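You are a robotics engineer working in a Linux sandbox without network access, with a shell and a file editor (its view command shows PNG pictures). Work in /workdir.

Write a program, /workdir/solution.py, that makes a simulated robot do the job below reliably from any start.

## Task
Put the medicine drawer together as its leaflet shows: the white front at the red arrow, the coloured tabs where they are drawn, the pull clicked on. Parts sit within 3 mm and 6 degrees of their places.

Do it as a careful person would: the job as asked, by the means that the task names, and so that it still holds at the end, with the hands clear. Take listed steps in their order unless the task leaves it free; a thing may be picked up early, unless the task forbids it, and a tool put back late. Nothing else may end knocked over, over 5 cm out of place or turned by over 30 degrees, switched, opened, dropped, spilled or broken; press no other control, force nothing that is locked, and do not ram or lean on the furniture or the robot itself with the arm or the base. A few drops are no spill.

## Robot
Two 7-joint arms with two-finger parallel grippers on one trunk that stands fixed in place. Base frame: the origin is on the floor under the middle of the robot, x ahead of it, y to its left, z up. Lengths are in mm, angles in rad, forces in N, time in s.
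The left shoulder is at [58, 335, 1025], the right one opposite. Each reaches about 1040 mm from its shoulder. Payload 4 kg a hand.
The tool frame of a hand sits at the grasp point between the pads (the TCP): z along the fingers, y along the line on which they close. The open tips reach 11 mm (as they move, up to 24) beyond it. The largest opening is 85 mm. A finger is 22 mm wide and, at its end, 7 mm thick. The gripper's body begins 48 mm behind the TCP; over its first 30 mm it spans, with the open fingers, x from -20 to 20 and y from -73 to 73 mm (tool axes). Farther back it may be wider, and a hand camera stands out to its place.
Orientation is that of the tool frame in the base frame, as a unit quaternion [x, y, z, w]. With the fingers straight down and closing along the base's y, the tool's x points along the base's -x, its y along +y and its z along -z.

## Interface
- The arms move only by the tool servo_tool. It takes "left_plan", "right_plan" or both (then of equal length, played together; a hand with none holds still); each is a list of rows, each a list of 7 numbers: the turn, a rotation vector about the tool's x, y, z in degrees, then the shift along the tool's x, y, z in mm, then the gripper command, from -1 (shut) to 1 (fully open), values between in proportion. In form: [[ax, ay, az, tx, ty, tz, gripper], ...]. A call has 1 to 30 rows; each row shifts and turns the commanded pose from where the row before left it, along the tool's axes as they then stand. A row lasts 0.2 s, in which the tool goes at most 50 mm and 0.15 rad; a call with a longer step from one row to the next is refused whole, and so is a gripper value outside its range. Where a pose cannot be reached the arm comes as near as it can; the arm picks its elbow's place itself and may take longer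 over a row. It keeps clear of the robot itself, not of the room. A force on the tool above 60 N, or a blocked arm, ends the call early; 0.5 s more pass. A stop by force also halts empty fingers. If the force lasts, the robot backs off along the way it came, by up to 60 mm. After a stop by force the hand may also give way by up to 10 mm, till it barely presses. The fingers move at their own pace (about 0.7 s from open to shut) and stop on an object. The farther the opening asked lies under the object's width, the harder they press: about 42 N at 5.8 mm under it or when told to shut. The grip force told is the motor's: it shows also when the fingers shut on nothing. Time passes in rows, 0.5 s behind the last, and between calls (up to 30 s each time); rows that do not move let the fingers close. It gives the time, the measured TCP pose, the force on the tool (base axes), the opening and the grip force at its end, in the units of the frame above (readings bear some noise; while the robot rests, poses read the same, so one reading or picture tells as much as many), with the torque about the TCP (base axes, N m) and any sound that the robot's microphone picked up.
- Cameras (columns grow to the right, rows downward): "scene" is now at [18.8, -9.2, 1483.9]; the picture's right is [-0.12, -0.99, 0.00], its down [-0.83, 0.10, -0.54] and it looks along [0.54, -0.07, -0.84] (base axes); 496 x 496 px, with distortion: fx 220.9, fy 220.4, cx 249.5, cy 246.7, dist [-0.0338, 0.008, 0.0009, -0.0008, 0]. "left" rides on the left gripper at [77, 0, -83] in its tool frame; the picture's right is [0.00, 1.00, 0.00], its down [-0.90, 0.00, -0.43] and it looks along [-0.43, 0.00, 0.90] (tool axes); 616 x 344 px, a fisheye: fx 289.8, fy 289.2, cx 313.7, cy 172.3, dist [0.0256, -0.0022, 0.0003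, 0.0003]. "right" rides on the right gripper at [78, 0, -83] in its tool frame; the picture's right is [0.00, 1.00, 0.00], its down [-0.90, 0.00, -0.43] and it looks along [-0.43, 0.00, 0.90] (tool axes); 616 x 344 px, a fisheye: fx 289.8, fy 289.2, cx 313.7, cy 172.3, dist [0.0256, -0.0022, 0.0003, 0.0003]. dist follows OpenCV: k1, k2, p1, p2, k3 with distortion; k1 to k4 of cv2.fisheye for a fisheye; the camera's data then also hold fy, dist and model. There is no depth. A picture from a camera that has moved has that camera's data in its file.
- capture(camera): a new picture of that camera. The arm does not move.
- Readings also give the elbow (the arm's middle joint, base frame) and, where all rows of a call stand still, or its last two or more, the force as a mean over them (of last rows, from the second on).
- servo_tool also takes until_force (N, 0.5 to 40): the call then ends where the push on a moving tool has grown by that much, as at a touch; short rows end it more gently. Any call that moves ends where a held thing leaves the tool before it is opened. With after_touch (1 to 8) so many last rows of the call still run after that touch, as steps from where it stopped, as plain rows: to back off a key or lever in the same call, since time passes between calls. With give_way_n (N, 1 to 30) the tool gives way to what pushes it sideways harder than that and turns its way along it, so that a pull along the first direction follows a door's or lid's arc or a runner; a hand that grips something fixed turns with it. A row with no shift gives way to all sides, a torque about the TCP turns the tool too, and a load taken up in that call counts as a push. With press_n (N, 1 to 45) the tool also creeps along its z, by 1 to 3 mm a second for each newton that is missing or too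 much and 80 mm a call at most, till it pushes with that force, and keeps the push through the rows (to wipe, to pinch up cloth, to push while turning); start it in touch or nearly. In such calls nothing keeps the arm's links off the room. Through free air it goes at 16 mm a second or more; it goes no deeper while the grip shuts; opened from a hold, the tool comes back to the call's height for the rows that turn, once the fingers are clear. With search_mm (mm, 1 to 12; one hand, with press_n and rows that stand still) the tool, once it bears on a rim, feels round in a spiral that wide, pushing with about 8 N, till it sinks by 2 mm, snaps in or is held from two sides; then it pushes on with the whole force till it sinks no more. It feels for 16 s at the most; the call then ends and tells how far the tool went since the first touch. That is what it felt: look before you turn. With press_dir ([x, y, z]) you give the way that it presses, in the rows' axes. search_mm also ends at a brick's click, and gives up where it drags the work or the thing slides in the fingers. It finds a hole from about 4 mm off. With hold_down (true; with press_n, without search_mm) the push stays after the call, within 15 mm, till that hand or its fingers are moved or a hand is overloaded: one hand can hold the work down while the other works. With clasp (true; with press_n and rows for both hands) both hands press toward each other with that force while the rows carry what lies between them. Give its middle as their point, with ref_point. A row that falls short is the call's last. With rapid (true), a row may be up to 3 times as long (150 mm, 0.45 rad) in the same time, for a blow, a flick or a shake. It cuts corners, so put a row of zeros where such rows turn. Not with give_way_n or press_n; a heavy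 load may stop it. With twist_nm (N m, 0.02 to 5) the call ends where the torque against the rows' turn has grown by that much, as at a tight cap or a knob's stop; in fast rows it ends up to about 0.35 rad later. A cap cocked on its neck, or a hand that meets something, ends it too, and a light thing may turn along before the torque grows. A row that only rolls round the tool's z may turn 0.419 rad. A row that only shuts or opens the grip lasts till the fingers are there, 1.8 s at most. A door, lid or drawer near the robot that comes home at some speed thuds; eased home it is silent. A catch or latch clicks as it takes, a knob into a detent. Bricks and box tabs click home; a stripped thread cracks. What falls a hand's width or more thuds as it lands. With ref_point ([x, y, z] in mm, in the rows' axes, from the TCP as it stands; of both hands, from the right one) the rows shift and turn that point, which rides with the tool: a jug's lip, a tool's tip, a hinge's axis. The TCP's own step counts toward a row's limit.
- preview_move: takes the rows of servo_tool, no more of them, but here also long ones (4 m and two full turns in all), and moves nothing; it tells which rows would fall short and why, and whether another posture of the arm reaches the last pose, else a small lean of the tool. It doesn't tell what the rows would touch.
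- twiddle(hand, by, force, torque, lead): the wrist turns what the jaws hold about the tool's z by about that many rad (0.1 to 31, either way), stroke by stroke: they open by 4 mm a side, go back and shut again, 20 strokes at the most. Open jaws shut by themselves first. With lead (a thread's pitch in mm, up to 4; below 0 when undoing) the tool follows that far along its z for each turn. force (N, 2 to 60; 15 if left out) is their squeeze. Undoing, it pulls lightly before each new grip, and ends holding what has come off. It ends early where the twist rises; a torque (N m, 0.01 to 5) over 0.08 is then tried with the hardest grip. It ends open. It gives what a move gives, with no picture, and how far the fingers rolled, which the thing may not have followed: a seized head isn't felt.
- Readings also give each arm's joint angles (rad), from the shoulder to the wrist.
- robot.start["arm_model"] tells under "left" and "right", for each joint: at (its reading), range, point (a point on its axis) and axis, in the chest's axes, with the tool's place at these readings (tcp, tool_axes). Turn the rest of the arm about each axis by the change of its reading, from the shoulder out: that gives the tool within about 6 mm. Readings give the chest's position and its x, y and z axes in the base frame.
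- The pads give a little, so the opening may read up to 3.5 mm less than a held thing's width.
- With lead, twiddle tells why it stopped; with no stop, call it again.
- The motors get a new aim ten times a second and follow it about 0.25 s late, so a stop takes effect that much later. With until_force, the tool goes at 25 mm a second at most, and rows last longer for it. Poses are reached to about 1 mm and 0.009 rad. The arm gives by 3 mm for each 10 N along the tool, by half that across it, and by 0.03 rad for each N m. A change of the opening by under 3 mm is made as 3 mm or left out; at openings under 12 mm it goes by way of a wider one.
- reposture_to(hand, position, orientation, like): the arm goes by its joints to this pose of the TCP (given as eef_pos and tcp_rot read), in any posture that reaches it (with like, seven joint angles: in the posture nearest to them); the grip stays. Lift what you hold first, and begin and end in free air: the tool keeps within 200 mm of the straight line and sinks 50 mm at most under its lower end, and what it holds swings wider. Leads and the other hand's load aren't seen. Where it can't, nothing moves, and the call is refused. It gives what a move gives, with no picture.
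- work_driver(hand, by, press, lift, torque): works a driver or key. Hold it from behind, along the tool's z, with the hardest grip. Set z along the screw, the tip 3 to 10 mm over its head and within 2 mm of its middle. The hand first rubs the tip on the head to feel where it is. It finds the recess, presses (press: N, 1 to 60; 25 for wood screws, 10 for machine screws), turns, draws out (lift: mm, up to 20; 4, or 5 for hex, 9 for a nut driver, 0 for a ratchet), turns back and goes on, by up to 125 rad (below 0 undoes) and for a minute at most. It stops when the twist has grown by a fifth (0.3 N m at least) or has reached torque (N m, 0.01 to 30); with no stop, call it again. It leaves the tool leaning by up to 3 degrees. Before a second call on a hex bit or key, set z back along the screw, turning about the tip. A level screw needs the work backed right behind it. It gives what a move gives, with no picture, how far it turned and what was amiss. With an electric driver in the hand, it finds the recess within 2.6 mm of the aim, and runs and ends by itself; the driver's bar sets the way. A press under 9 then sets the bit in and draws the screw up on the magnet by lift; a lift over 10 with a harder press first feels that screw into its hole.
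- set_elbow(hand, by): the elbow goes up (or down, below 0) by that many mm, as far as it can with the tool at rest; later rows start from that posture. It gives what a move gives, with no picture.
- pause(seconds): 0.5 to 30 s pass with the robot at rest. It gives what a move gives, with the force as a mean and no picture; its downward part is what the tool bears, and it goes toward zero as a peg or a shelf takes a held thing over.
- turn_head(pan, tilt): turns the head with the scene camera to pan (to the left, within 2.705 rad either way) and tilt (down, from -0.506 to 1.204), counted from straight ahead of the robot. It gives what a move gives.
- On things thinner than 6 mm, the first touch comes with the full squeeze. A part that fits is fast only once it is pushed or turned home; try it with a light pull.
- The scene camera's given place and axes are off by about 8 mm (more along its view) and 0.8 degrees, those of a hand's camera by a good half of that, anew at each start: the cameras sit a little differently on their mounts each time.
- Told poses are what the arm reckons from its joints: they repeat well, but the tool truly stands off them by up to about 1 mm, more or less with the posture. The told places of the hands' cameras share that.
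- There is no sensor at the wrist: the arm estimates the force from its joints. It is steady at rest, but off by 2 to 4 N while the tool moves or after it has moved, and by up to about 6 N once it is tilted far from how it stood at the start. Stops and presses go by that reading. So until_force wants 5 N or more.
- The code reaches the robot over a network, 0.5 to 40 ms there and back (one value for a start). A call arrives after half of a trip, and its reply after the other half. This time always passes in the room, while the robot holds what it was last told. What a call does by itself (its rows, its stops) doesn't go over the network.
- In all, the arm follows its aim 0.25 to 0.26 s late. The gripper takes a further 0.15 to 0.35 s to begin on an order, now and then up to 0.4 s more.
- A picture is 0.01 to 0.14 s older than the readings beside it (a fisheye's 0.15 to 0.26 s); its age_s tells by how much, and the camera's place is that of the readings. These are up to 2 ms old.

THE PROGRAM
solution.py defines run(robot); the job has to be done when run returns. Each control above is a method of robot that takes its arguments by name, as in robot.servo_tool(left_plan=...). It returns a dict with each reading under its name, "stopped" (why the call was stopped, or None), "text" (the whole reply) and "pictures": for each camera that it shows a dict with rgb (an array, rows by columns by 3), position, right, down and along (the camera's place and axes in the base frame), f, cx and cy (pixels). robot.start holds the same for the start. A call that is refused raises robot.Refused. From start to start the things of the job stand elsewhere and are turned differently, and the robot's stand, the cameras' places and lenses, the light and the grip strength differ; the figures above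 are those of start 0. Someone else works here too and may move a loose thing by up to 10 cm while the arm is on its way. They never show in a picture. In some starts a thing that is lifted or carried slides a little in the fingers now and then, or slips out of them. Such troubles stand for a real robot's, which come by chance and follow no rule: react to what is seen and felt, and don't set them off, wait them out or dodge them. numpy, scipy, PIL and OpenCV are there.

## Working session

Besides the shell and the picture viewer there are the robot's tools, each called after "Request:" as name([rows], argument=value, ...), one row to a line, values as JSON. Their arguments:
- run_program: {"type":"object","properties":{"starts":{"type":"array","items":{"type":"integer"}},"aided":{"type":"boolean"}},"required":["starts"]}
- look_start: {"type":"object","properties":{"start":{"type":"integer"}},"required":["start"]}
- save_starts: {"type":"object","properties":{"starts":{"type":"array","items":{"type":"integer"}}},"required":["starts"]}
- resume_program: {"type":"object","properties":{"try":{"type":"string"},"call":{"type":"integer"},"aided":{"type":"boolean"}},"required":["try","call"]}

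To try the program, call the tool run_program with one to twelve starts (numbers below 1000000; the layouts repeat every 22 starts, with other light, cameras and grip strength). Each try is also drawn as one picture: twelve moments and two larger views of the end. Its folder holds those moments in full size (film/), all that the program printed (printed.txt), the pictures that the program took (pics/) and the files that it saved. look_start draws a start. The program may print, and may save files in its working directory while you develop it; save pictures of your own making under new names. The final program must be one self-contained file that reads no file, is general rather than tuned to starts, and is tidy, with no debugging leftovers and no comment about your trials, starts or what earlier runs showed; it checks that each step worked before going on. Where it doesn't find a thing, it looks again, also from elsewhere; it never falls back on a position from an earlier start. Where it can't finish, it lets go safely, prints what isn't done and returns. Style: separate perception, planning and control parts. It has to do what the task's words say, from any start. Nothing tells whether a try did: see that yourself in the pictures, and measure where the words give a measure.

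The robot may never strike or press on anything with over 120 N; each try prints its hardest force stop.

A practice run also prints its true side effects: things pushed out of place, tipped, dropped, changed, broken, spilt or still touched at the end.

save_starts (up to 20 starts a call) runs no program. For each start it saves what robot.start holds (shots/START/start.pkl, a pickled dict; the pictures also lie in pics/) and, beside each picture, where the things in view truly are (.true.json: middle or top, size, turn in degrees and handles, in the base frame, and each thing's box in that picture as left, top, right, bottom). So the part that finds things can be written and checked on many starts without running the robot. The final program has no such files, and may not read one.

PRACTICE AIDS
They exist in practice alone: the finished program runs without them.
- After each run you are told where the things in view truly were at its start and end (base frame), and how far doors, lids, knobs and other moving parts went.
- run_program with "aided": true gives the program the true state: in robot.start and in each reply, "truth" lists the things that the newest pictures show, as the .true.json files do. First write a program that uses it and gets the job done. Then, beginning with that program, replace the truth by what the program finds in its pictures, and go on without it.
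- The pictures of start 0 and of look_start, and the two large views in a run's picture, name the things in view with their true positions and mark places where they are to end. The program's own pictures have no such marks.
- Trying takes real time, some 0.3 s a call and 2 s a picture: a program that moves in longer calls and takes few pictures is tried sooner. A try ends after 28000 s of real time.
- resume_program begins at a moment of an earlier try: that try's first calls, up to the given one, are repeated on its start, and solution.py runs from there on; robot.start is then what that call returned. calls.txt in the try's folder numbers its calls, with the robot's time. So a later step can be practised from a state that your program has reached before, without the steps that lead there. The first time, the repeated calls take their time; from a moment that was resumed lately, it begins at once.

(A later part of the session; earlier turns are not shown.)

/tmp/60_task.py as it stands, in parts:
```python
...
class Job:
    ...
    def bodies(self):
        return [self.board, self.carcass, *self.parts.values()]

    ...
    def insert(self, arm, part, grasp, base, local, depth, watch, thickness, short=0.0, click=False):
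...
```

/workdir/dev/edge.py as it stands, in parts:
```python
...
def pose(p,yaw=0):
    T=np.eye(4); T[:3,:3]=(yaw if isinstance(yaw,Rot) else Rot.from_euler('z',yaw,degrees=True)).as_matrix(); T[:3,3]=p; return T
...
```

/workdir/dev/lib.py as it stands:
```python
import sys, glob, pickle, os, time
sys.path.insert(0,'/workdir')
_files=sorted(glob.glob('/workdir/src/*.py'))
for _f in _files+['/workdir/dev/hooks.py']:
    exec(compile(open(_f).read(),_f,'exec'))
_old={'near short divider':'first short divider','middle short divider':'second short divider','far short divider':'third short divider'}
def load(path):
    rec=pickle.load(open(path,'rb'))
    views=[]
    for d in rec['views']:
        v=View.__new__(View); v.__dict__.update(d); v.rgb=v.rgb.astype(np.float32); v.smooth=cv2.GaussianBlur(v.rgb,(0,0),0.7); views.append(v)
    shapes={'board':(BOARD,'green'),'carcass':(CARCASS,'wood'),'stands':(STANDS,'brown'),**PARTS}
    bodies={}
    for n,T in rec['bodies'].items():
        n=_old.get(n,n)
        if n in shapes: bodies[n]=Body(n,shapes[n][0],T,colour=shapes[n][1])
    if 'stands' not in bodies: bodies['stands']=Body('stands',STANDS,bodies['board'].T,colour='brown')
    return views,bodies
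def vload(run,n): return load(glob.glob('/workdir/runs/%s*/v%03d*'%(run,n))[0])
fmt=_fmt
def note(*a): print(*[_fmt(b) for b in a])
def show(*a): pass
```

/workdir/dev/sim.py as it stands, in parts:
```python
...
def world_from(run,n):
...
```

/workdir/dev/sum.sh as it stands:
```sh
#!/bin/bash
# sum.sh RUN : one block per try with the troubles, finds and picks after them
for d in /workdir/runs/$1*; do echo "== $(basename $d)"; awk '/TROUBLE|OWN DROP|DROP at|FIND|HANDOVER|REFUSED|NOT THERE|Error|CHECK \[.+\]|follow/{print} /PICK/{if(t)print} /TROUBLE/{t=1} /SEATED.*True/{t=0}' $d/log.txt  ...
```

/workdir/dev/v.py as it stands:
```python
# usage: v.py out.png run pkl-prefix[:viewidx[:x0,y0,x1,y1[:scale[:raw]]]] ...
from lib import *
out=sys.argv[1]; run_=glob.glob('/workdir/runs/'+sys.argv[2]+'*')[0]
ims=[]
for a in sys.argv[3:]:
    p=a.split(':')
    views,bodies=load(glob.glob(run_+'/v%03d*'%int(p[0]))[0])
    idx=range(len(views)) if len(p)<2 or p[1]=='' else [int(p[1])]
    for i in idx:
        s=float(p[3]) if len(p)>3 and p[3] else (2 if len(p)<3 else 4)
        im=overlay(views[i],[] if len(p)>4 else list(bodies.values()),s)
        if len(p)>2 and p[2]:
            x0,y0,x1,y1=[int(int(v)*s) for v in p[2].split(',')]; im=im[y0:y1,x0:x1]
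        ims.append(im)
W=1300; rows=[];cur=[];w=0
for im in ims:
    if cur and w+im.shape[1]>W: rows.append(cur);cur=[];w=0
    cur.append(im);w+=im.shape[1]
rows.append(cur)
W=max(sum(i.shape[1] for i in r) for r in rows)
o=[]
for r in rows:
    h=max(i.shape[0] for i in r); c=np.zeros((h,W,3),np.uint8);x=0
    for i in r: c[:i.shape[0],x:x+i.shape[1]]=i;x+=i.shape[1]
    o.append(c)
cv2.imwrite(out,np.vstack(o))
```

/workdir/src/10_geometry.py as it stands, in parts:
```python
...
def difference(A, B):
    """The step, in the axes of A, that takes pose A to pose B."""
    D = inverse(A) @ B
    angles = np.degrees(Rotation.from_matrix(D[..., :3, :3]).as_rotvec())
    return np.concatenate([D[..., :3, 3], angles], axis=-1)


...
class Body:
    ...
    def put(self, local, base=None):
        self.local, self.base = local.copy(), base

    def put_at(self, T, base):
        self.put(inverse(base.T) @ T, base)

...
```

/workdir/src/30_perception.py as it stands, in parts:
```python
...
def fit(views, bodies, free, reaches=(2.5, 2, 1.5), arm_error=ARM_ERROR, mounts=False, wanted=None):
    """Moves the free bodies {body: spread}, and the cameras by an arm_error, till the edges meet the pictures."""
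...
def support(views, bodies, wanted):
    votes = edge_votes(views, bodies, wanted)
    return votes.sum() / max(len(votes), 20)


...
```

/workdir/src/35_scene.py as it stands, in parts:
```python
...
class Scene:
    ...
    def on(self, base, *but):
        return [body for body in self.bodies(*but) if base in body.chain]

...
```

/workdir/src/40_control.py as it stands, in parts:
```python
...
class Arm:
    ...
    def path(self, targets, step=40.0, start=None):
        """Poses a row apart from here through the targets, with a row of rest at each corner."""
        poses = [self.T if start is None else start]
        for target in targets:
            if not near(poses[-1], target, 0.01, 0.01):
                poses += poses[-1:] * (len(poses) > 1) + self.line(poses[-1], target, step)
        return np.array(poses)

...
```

Request:
run_program(starts=[6,8,9,10,11,12,13,14])

```text
start 6: the program ran to its end; ended at 1012 s after 438 calls; force stops 0; side effects: none; picture: runs/030_start6/film.png
truly, at the start (base frame, mm): drawer front middle [560.0, 175.0, 786.0], turned -90.0 degrees; drawer back middle [620.0, 175.0, 776.0], turned 90.0 degrees; long divider middle [680.0, -165.0, 774.0], turned 0.0 degrees; short divider middle [680.0, 175.0, 774.0], turned -90.0 degrees; red index tab middle [680.0, -230.0, 775.0], turned -90.0 degrees; short divider middle [800.0, 175.0, 774.0], turned -90.0 degrees; yellow index tab middle [740.0, -230.0, 775.0], turned -90.0 degrees; short divider middle [740.0, 175.0, 774.0], turned -90.0 degrees; blue index tab middle [800.0, -230.0, 775.0], turned -90.0 degrees; name plate middle [670.0, -298.0, 769.0], turned -90.0 degrees; teal pull middle [576.0, -217.0, 775.0], turned -117.0 degrees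; folded green t-shirt middle [661.0, -475.0, 771.0], turned -89.0 degrees; folded green t-shirt middle [660.0, -484.0, 750.0], turned -91.0 degrees; medicine drawer carcass middle [690.0, -30.0, 778.0], turned -90.0 degrees; plaster pack middle [565.0, 370.0, 748.0], turned -87.0 degrees; drawer parts board middle [680.0, -30.0, 760.0], turned -90.0 degrees
truly, at the end (base frame, mm): drawer front middle [589.0, -31.0, 791.0], turned -90.0 degrees; drawer back middle [789.0, -30.0, 781.0], turned 90.0 degrees; long divider middle [689.0, -31.0, 779.0], turned 0.0 degrees; short divider middle [739.0, -30.0, 779.0], turned -90.0 degrees; red index tab middle [640.0, 5.0, 804.0], turned -89.0 degrees; short divider middle [639.0, -31.0, 779.0], turned -90.0 degrees; yellow index tab middle [690.0, -67.0, 804.0], turned 91.0 degrees; short divider middle [689.0, -31.0, 779.0], turned -90.0 degrees; blue index tab middle [739.0, 6.0, 804.0], turned -90.0 degrees; name plate middle [580.0, -32.0, 809.0], turned -89.0 degrees; teal pull middle [579.0, -32.0, 806.0], turned -89.0 degrees; plaster pack middle [565.0, 370.0, 748.0], turned -87.0 degrees; folded green t-shirt middle [661.0, -475.0, 771.0], turned -89.0 degrees; gauze pack middle [640.0, 365.0, 748.0], turned -94.0 degrees; folded green t-shirt middle [660.0, -484.0, 750.0], turned -91.0 degrees; ointment pack middle [715.0, 370.0, 748.0], turned -88.0 degrees
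Try 1 for the back: own drop.
Try 1 for the yellow tab: own drop.
Try 1 for the blue tab: own drop.
Try 1 for the name plate: own drop.
Try 2 for the name plate: the part slipped out of the fingers.
The drawer is put together.

start 8: the program ran to its end; ended at 934 s after 435 calls; force stops 0; side effects: none; picture: runs/030_start8/film.png
truly, at the start (base frame, mm): drawer front middle [560.0, 225.0, 786.0], turned -90.0 degrees; drawer back middle [620.0, 225.0, 776.0], turned 90.0 degrees; long divider middle [680.0, -115.0, 774.0], turned 0.0 degrees; short divider middle [680.0, 225.0, 774.0], turned -90.0 degrees; red index tab middle [680.0, -180.0, 775.0], turned -90.0 degrees; short divider middle [800.0, 225.0, 774.0], turned -90.0 degrees; yellow index tab middle [740.0, -180.0, 775.0], turned -90.0 degrees; short divider middle [740.0, 225.0, 774.0], turned -90.0 degrees; blue index tab middle [800.0, -180.0, 775.0], turned -90.0 degrees; name plate middle [670.0, -248.0, 769.0], turned -90.0 degrees; teal pull middle [580.0, -205.0, 779.0], turned -90.0 degrees; folded green t-shirt middle [661.0, -425.0, 771.0], turned -89.0 degrees; folded green t-shirt middle [660.0, -434.0, 750.0], turned -91.0 degrees; medicine drawer carcass middle [690.0, 20.0, 778.0], turned -90.0 degrees; drawer parts board middle [680.0, 20.0, 760.0], turned -90.0 degrees
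truly, at the end (base frame, mm): drawer front middle [592.0, 20.0, 791.0], turned -90.0 degrees; drawer back middle [792.0, 19.0, 781.0], turned 90.0 degrees; long divider middle [692.0, 20.0, 779.0], turned 0.0 degrees; short divider middle [742.0, 20.0, 779.0], turned -90.0 degrees; red index tab middle [642.0, 54.0, 804.0], turned -89.0 degrees; short divider middle [642.0, 20.0, 779.0], turned -90.0 degrees; yellow index tab middle [692.0, -16.0, 804.0], turned -90.0 degrees; short divider middle [692.0, 20.0, 779.0], turned -90.0 degrees; blue index tab middle [742.0, 55.0, 804.0], turned 89.0 degrees; name plate middle [583.0, 20.0, 809.0], turned -90.0 degrees; teal pull middle [582.0, 20.0, 806.0], turned -90.0 degrees; plaster pack middle [565.0, 420.0, 748.0], turned -87.0 degrees; folded green t-shirt middle [661.0, -425.0, 771.0], turned -89.0 degrees; gauze pack middle [640.0, 415.0, 748.0], turned -94.0 degrees; folded green t-shirt middle [660.0, -434.0, 750.0], turned -91.0 degrees; ointment pack middle [715.0, 420.0, 748.0], turned -88.0 degrees
Try 1 for the back: own drop.
Try 1 for the second short divider: own drop.
Try 1 for the third short divider: own drop.
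Try 2 for the third short divider: the fingers did not get hold of the third short divider.
Try 1 for the red tab: own drop.
Try 1 for the blue tab: own drop.
The drawer is put together.

start 9: the program ran to its end; ended at 812 s after 376 calls; force stops 0; side effects: none; picture: runs/030_start9/film.png
truly, at the start (base frame, mm): drawer front middle [560.0, 275.0, 786.0], turned -90.0 degrees; drawer back middle [620.0, 275.0, 776.0], turned 90.0 degrees; long divider middle [680.0, -65.0, 774.0], turned 0.0 degrees; short divider middle [680.0, 275.0, 774.0], turned -90.0 degrees; red index tab middle [680.0, -130.0, 775.0], turned -90.0 degrees; short divider middle [800.0, 275.0, 774.0], turned -90.0 degrees; yellow index tab middle [740.0, -130.0, 775.0], turned -90.0 degrees; short divider middle [740.0, 275.0, 774.0], turned -90.0 degrees; blue index tab middle [800.0, -130.0, 775.0], turned -90.0 degrees; name plate middle [670.0, -198.0, 769.0], turned -90.0 degrees; teal pull middle [604.0, -115.0, 776.0], turned 94.0 degrees; folded green t-shirt middle [661.0, -375.0, 771.0], turned -89.0 degrees; folded green t-shirt middle [660.0, -384.0, 750.0], turned -91.0 degrees; medicine drawer carcass middle [690.0, 70.0, 778.0], turned -90.0 degrees; drawer parts board middle [680.0, 70.0, 760.0], turned -90.0 degrees; plaster pack middle [565.0, 470.0, 748.0], turned -87.0 degrees
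truly, at the end (base frame, mm): drawer front middle [590.0, 70.0, 791.0], turned -90.0 degrees; drawer back middle [791.0, 70.0, 781.0], turned 90.0 degrees; long divider middle [691.0, 70.0, 779.0], turned 0.0 degrees; short divider middle [741.0, 70.0, 779.0], turned -90.0 degrees; red index tab middle [641.0, 106.0, 804.0], turned -89.0 degrees; short divider middle [641.0, 70.0, 779.0], turned -90.0 degrees; yellow index tab middle [692.0, 34.0, 804.0], turned -90.0 degrees; short divider middle [691.0, 70.0, 779.0], turned -90.0 degrees; blue index tab middle [741.0, 105.0, 804.0], turned 90.0 degrees; name plate middle [581.0, 70.0, 809.0], turned -90.0 degrees; teal pull middle [580.0, 70.0, 806.0], turned -90.0 degrees; plaster pack middle [565.0, 470.0, 748.0], turned -87.0 degrees; folded green t-shirt middle [661.0, -375.0, 771.0], turned -89.0 degrees; gauze pack middle [640.0, 465.0, 748.0], turned -94.0 degrees; folded green t-shirt middle [660.0, -384.0, 750.0], turned -91.0 degrees; ointment pack middle [715.0, 470.0, 748.0], turned -88.0 degrees
Try 1 for the second short divider: own drop.
Try 1 for the blue tab: own drop.
Try 2 for the blue tab: the part slipped out of the fingers.
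The drawer is put together.

start 10: the program ran to its end; ended at 1116 s after 536 calls; force stops 0; side effects: none; picture: runs/030_start10/film.png
truly, at the start (base frame, mm): drawer front middle [560.0, 225.0, 786.0], turned -90.0 degrees; drawer back middle [620.0, 225.0, 776.0], turned 90.0 degrees; long divider middle [680.0, -115.0, 774.0], turned 0.0 degrees; short divider middle [680.0, 225.0, 774.0], turned -90.0 degrees; red index tab middle [680.0, -180.0, 775.0], turned -90.0 degrees; short divider middle [800.0, 225.0, 774.0], turned -90.0 degrees; yellow index tab middle [740.0, -180.0, 775.0], turned -90.0 degrees; short divider middle [740.0, 225.0, 774.0], turned -90.0 degrees; blue index tab middle [800.0, -180.0, 775.0], turned -90.0 degrees; name plate middle [670.0, -248.0, 769.0], turned -90.0 degrees; teal pull middle [580.0, -205.0, 779.0], turned -90.0 degrees; plaster pack middle [565.0, 420.0, 748.0], turned -87.0 degrees; folded green t-shirt middle [661.0, -425.0, 771.0], turned -89.0 degrees; folded green t-shirt middle [660.0, -434.0, 750.0], turned -91.0 degrees; gauze pack middle [640.0, 415.0, 748.0], turned -94.0 degrees; medicine drawer carcass middle [690.0, 20.0, 778.0], turned -90.0 degrees
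truly, at the end (base frame, mm): drawer front middle [592.0, 21.0, 791.0], turned -90.0 degrees; drawer back middle [792.0, 20.0, 781.0], turned 90.0 degrees; long divider middle [692.0, 20.0, 779.0], turned 180.0 degrees; short divider middle [742.0, 20.0, 779.0], turned -90.0 degrees; red index tab middle [643.0, 56.0, 804.0], turned -90.0 degrees; short divider middle [642.0, 20.0, 779.0], turned -90.0 degrees; yellow index tab middle [692.0, -16.0, 804.0], turned -90.0 degrees; short divider middle [692.0, 20.0, 779.0], turned -90.0 degrees; blue index tab middle [743.0, 57.0, 804.0], turned -90.0 degrees; name plate middle [582.0, 21.0, 809.0], turned -90.0 degrees; teal pull middle [581.0, 21.0, 806.0], turned -90.0 degrees; plaster pack middle [565.0, 420.0, 748.0], turned -87.0 degrees; folded green t-shirt middle [661.0, -425.0, 771.0], turned -89.0 degrees; gauze pack middle [640.0, 415.0, 748.0], turned -94.0 degrees; folded green t-shirt middle [660.0, -434.0, 750.0], turned -91.0 degrees; ointment pack middle [715.0, 420.0, 748.0], turned -88.0 degrees
Try 1 for the long divider: own drop.
Try 1 for the first short divider: own drop.
Try 2 for the first short divider: the first short divider does not go in.
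Try 3 for the first short divider: the part slipped out of the fingers.
Try 1 for the red tab: own drop.
Try 1 for the pull: own drop.
The drawer is put together.

start 11: the program ran to its end; ended at 1089 s after 501 calls; force stops 0; side effects: none; picture: runs/030_start11/film.png
truly, at the start (base frame, mm): drawer front middle [560.0, 225.0, 786.0], turned -90.0 degrees; drawer back middle [620.0, 225.0, 776.0], turned 90.0 degrees; long divider middle [680.0, -115.0, 774.0], turned 0.0 degrees; short divider middle [680.0, 225.0, 774.0], turned -90.0 degrees; red index tab middle [680.0, -180.0, 775.0], turned -90.0 degrees; short divider middle [800.0, 225.0, 774.0], turned -90.0 degrees; yellow index tab middle [740.0, -180.0, 775.0], turned -90.0 degrees; short divider middle [740.0, 225.0, 774.0], turned -90.0 degrees; blue index tab middle [800.0, -180.0, 775.0], turned -90.0 degrees; name plate middle [670.0, -248.0, 769.0], turned -90.0 degrees; teal pull middle [562.0, -169.0, 771.0], turned 78.0 degrees; medicine drawer carcass middle [690.0, 20.0, 778.0], turned -90.0 degrees; drawer parts board middle [680.0, 20.0, 760.0], turned -90.0 degrees; folded green t-shirt middle [661.0, -425.0, 771.0], turned -89.0 degrees; plaster pack middle [565.0, 420.0, 748.0], turned -87.0 degrees; folded green t-shirt middle [660.0, -434.0, 750.0], turned -91.0 degrees
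truly, at the end (base frame, mm): drawer front middle [589.0, 20.0, 791.0], turned -90.0 degrees; drawer back middle [790.0, 20.0, 781.0], turned 90.0 degrees; long divider middle [689.0, 20.0, 779.0], turned 0.0 degrees; short divider middle [739.0, 20.0, 779.0], turned -90.0 degrees; red index tab middle [640.0, 55.0, 804.0], turned -90.0 degrees; short divider middle [639.0, 20.0, 779.0], turned -90.0 degrees; yellow index tab middle [690.0, -16.0, 804.0], turned 90.0 degrees; short divider middle [690.0, 20.0, 779.0], turned -90.0 degrees; blue index tab middle [739.0, 56.0, 804.0], turned -90.0 degrees; name plate middle [669.0, -248.0, 769.0], turned -90.0 degrees; teal pull middle [-22.0, -234.0, 58.0], turned -5.0 degrees; plaster pack middle [565.0, 420.0, 748.0], turned -87.0 degrees; folded green t-shirt middle [661.0, -425.0, 771.0], turned -89.0 degrees; gauze pack middle [640.0, 415.0, 748.0], turned -94.0 degrees; folded green t-shirt middle [660.0, -434.0, 750.0], turned -91.0 degrees; ointment pack middle [715.0, 420.0, 748.0], turned -88.0 degrees
Try 1 for the first short divider: own drop.
Try 1 for the third short divider: own drop.
Try 1 for the red tab: own drop.
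Try 1 for the yellow tab: own drop.
Try 1 for the pull: own drop.
Try 2 for the pull: the pull is not to be found.
Try 3 for the pull: the pull is not to be found.
Try 4 for the pull: the pull is not to be found.
Try 5 for the pull: the pull is not to be found.
Try 6 for the pull: the pull is not to be found.
Try 7 for the pull: the pull is not to be found.
Try 8 for the pull: the pull is not to be found.
Try 9 for the pull: the pull is not to be found.
Try 10 for the pull: the pull is not to be found.
Not finished: the pull is not to be found. Not in place: pull, name plate.

start 12: the program ran to its end; ended at 1173 s after 453 calls; force stops 0; side effects: none; picture: runs/030_start12/film.png
truly, at the start (base frame, mm): drawer front middle [560.0, 225.0, 786.0], turned -90.0 degrees; drawer back middle [620.0, 225.0, 776.0], turned 90.0 degrees; long divider middle [680.0, -115.0, 774.0], turned 0.0 degrees; short divider middle [680.0, 225.0, 774.0], turned -90.0 degrees; red index tab middle [680.0, -180.0, 775.0], turned -90.0 degrees; short divider middle [800.0, 225.0, 774.0], turned -90.0 degrees; yellow index tab middle [740.0, -180.0, 775.0], turned -90.0 degrees; short divider middle [740.0, 225.0, 774.0], turned -90.0 degrees; blue index tab middle [800.0, -180.0, 775.0], turned -90.0 degrees; name plate middle [670.0, -248.0, 769.0], turned -90.0 degrees; teal pull middle [580.0, -205.0, 779.0], turned -90.0 degrees; folded green t-shirt middle [661.0, -425.0, 771.0], turned -89.0 degrees; folded green t-shirt middle [660.0, -433.0, 750.0], turned -91.0 degrees; medicine drawer carcass middle [690.0, 20.0, 778.0], turned -90.0 degrees; drawer parts board middle [680.0, 20.0, 760.0], turned -90.0 degrees
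truly, at the end (base frame, mm): drawer front middle [589.0, 19.0, 791.0], turned -90.0 degrees; drawer back middle [789.0, 20.0, 781.0], turned 90.0 degrees; long divider middle [689.0, 20.0, 779.0], turned 0.0 degrees; short divider middle [739.0, 20.0, 779.0], turned -90.0 degrees; red index tab middle [639.0, 56.0, 804.0], turned -89.0 degrees; short divider middle [639.0, 19.0, 779.0], turned -90.0 degrees; yellow index tab middle [690.0, -17.0, 804.0], turned -90.0 degrees; short divider middle [689.0, 19.0, 779.0], turned -90.0 degrees; blue index tab middle [739.0, 55.0, 804.0], turned -90.0 degrees; name plate middle [580.0, 19.0, 809.0], turned -90.0 degrees; teal pull middle [579.0, 19.0, 806.0], turned -90.0 degrees; plaster pack middle [565.0, 420.0, 748.0], turned -87.0 degrees; folded green t-shirt middle [661.0, -425.0, 771.0], turned -89.0 degrees; gauze pack middle [640.0, 415.0, 748.0], turned -94.0 degrees; folded green t-shirt middle [660.0, -433.0, 750.0], turned -91.0 degrees; ointment pack middle [715.0, 420.0, 748.0], turned -88.0 degrees
Try 1 for the front: own drop.
Try 1 for the red tab: own drop.
Try 1 for the blue tab: own drop.
Try 1 for the pull: own drop.
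Try 1 for the name plate: own drop.
The drawer is put together.

start 13: the program ran to its end; ended at 868 s after 397 calls; force stops 0; side effects: none; picture: runs/030_start13/film.png
truly, at the start (base frame, mm): drawer front middle [560.0, 225.0, 786.0], turned -90.0 degrees; drawer back middle [620.0, 225.0, 776.0], turned 90.0 degrees; long divider middle [680.0, -115.0, 774.0], turned 0.0 degrees; short divider middle [680.0, 225.0, 774.0], turned -90.0 degrees; red index tab middle [680.0, -180.0, 775.0], turned -90.0 degrees; short divider middle [800.0, 225.0, 774.0], turned -90.0 degrees; yellow index tab middle [740.0, -180.0, 775.0], turned -90.0 degrees; short divider middle [740.0, 225.0, 774.0], turned -90.0 degrees; blue index tab middle [800.0, -180.0, 775.0], turned -90.0 degrees; name plate middle [670.0, -248.0, 769.0], turned -90.0 degrees; teal pull middle [580.0, -205.0, 779.0], turned -90.0 degrees; plaster pack middle [565.0, 420.0, 748.0], turned -87.0 degrees; gauze pack middle [640.0, 415.0, 748.0], turned -94.0 degrees
truly, at the end (base frame, mm): drawer front middle [593.0, 19.0, 791.0], turned -90.0 degrees; drawer back middle [793.0, 18.0, 781.0], turned 90.0 degrees; long divider middle [693.0, 18.0, 779.0], turned 0.0 degrees; short divider middle [743.0, 18.0, 779.0], turned -90.0 degrees; red index tab middle [643.0, 54.0, 804.0], turned -90.0 degrees; short divider middle [643.0, 19.0, 779.0], turned -90.0 degrees; yellow index tab middle [694.0, -17.0, 804.0], turned -90.0 degrees; short divider middle [693.0, 18.0, 779.0], turned -90.0 degrees; blue index tab middle [743.0, 54.0, 804.0], turned -90.0 degrees; name plate middle [584.0, 18.0, 809.0], turned -90.0 degrees; teal pull middle [583.0, 19.0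, 806.0], turned -90.0 degrees; plaster pack middle [565.0, 420.0, 748.0], turned -87.0 degrees; folded green t-shirt middle [661.0, -425.0, 771.0], turned -89.0 degrees; gauze pack middle [640.0, 415.0, 748.0], turned -94.0 degrees; folded green t-shirt middle [660.0, -434.0, 750.0], turned -91.0 degrees; ointment pack middle [715.0, 420.0, 748.0], turned -88.0 degrees
Try 1 for the front: own drop.
Try 1 for the first short divider: own drop.
Try 1 for the third short divider: own drop.
Try 1 for the blue tab: own drop.
Try 1 for the name plate: own drop.
The drawer is put together.

start 14: the program ran to its end; ended at 953 s after 416 calls; force stops 0; side effects: none; picture: runs/030_start14/film.png
truly, at the start (base frame, mm): drawer front middle [560.0, 225.0, 786.0], turned -90.0 degrees; drawer back middle [620.0, 225.0, 776.0], turned 90.0 degrees; long divider middle [680.0, -115.0, 774.0], turned 0.0 degrees; short divider middle [680.0, 225.0, 774.0], turned -90.0 degrees; red index tab middle [680.0, -180.0, 775.0], turned -90.0 degrees; short divider middle [800.0, 225.0, 774.0], turned -90.0 degrees; yellow index tab middle [740.0, -180.0, 775.0], turned -90.0 degrees; short divider middle [740.0, 225.0, 774.0], turned -90.0 degrees; blue index tab middle [800.0, -180.0, 775.0], turned -90.0 degrees; name plate middle [670.0, -248.0, 769.0], turned -90.0 degrees; teal pull middle [563.0, -165.0, 771.0], turned 82.0 degrees; folded green t-shirt middle [661.0, -425.0, 771.0], turned -89.0 degrees; folded green t-shirt middle [660.0, -434.0, 750.0], turned -91.0 degrees; medicine drawer carcass middle [690.0, 20.0, 778.0], turned -90.0 degrees; drawer parts board middle [680.0, 20.0, 760.0], turned -90.0 degrees
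truly, at the end (base frame, mm): drawer front middle [591.0, 20.0, 791.0], turned -90.0 degrees; drawer back middle [791.0, 19.0, 781.0], turned 90.0 degrees; long divider middle [691.0, 20.0, 779.0], turned 0.0 degrees; short divider middle [741.0, 19.0, 779.0], turned 90.0 degrees; red index tab middle [641.0, 55.0, 804.0], turned -89.0 degrees; short divider middle [641.0, 19.0, 779.0], turned -90.0 degrees; yellow index tab middle [691.0, -16.0, 804.0], turned -89.0 degrees; short divider middle [691.0, 19.0, 779.0], turned -90.0 degrees; blue index tab middle [741.0, 55.0, 804.0], turned -90.0 degrees; name plate middle [582.0, 21.0, 809.0], turned -91.0 degrees; teal pull middle [581.0, 20.0, 806.0], turned -91.0 degrees; plaster pack middle [565.0, 420.0, 748.0], turned -87.0 degrees; folded green t-shirt middle [661.0, -425.0, 771.0], turned -89.0 degrees; gauze pack middle [640.0, 415.0, 748.0], turned -94.0 degrees; folded green t-shirt middle [660.0, -434.0, 750.0], turned -91.0 degrees; ointment pack middle [715.0, 420.0, 748.0], turned -88.0 degrees
Try 1 for the back: own drop.
Try 1 for the front: own drop.
Try 1 for the long divider: own drop.
Try 1 for the first short divider: own drop.
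Try 1 for the blue tab: own drop.
The drawer is put together.
```

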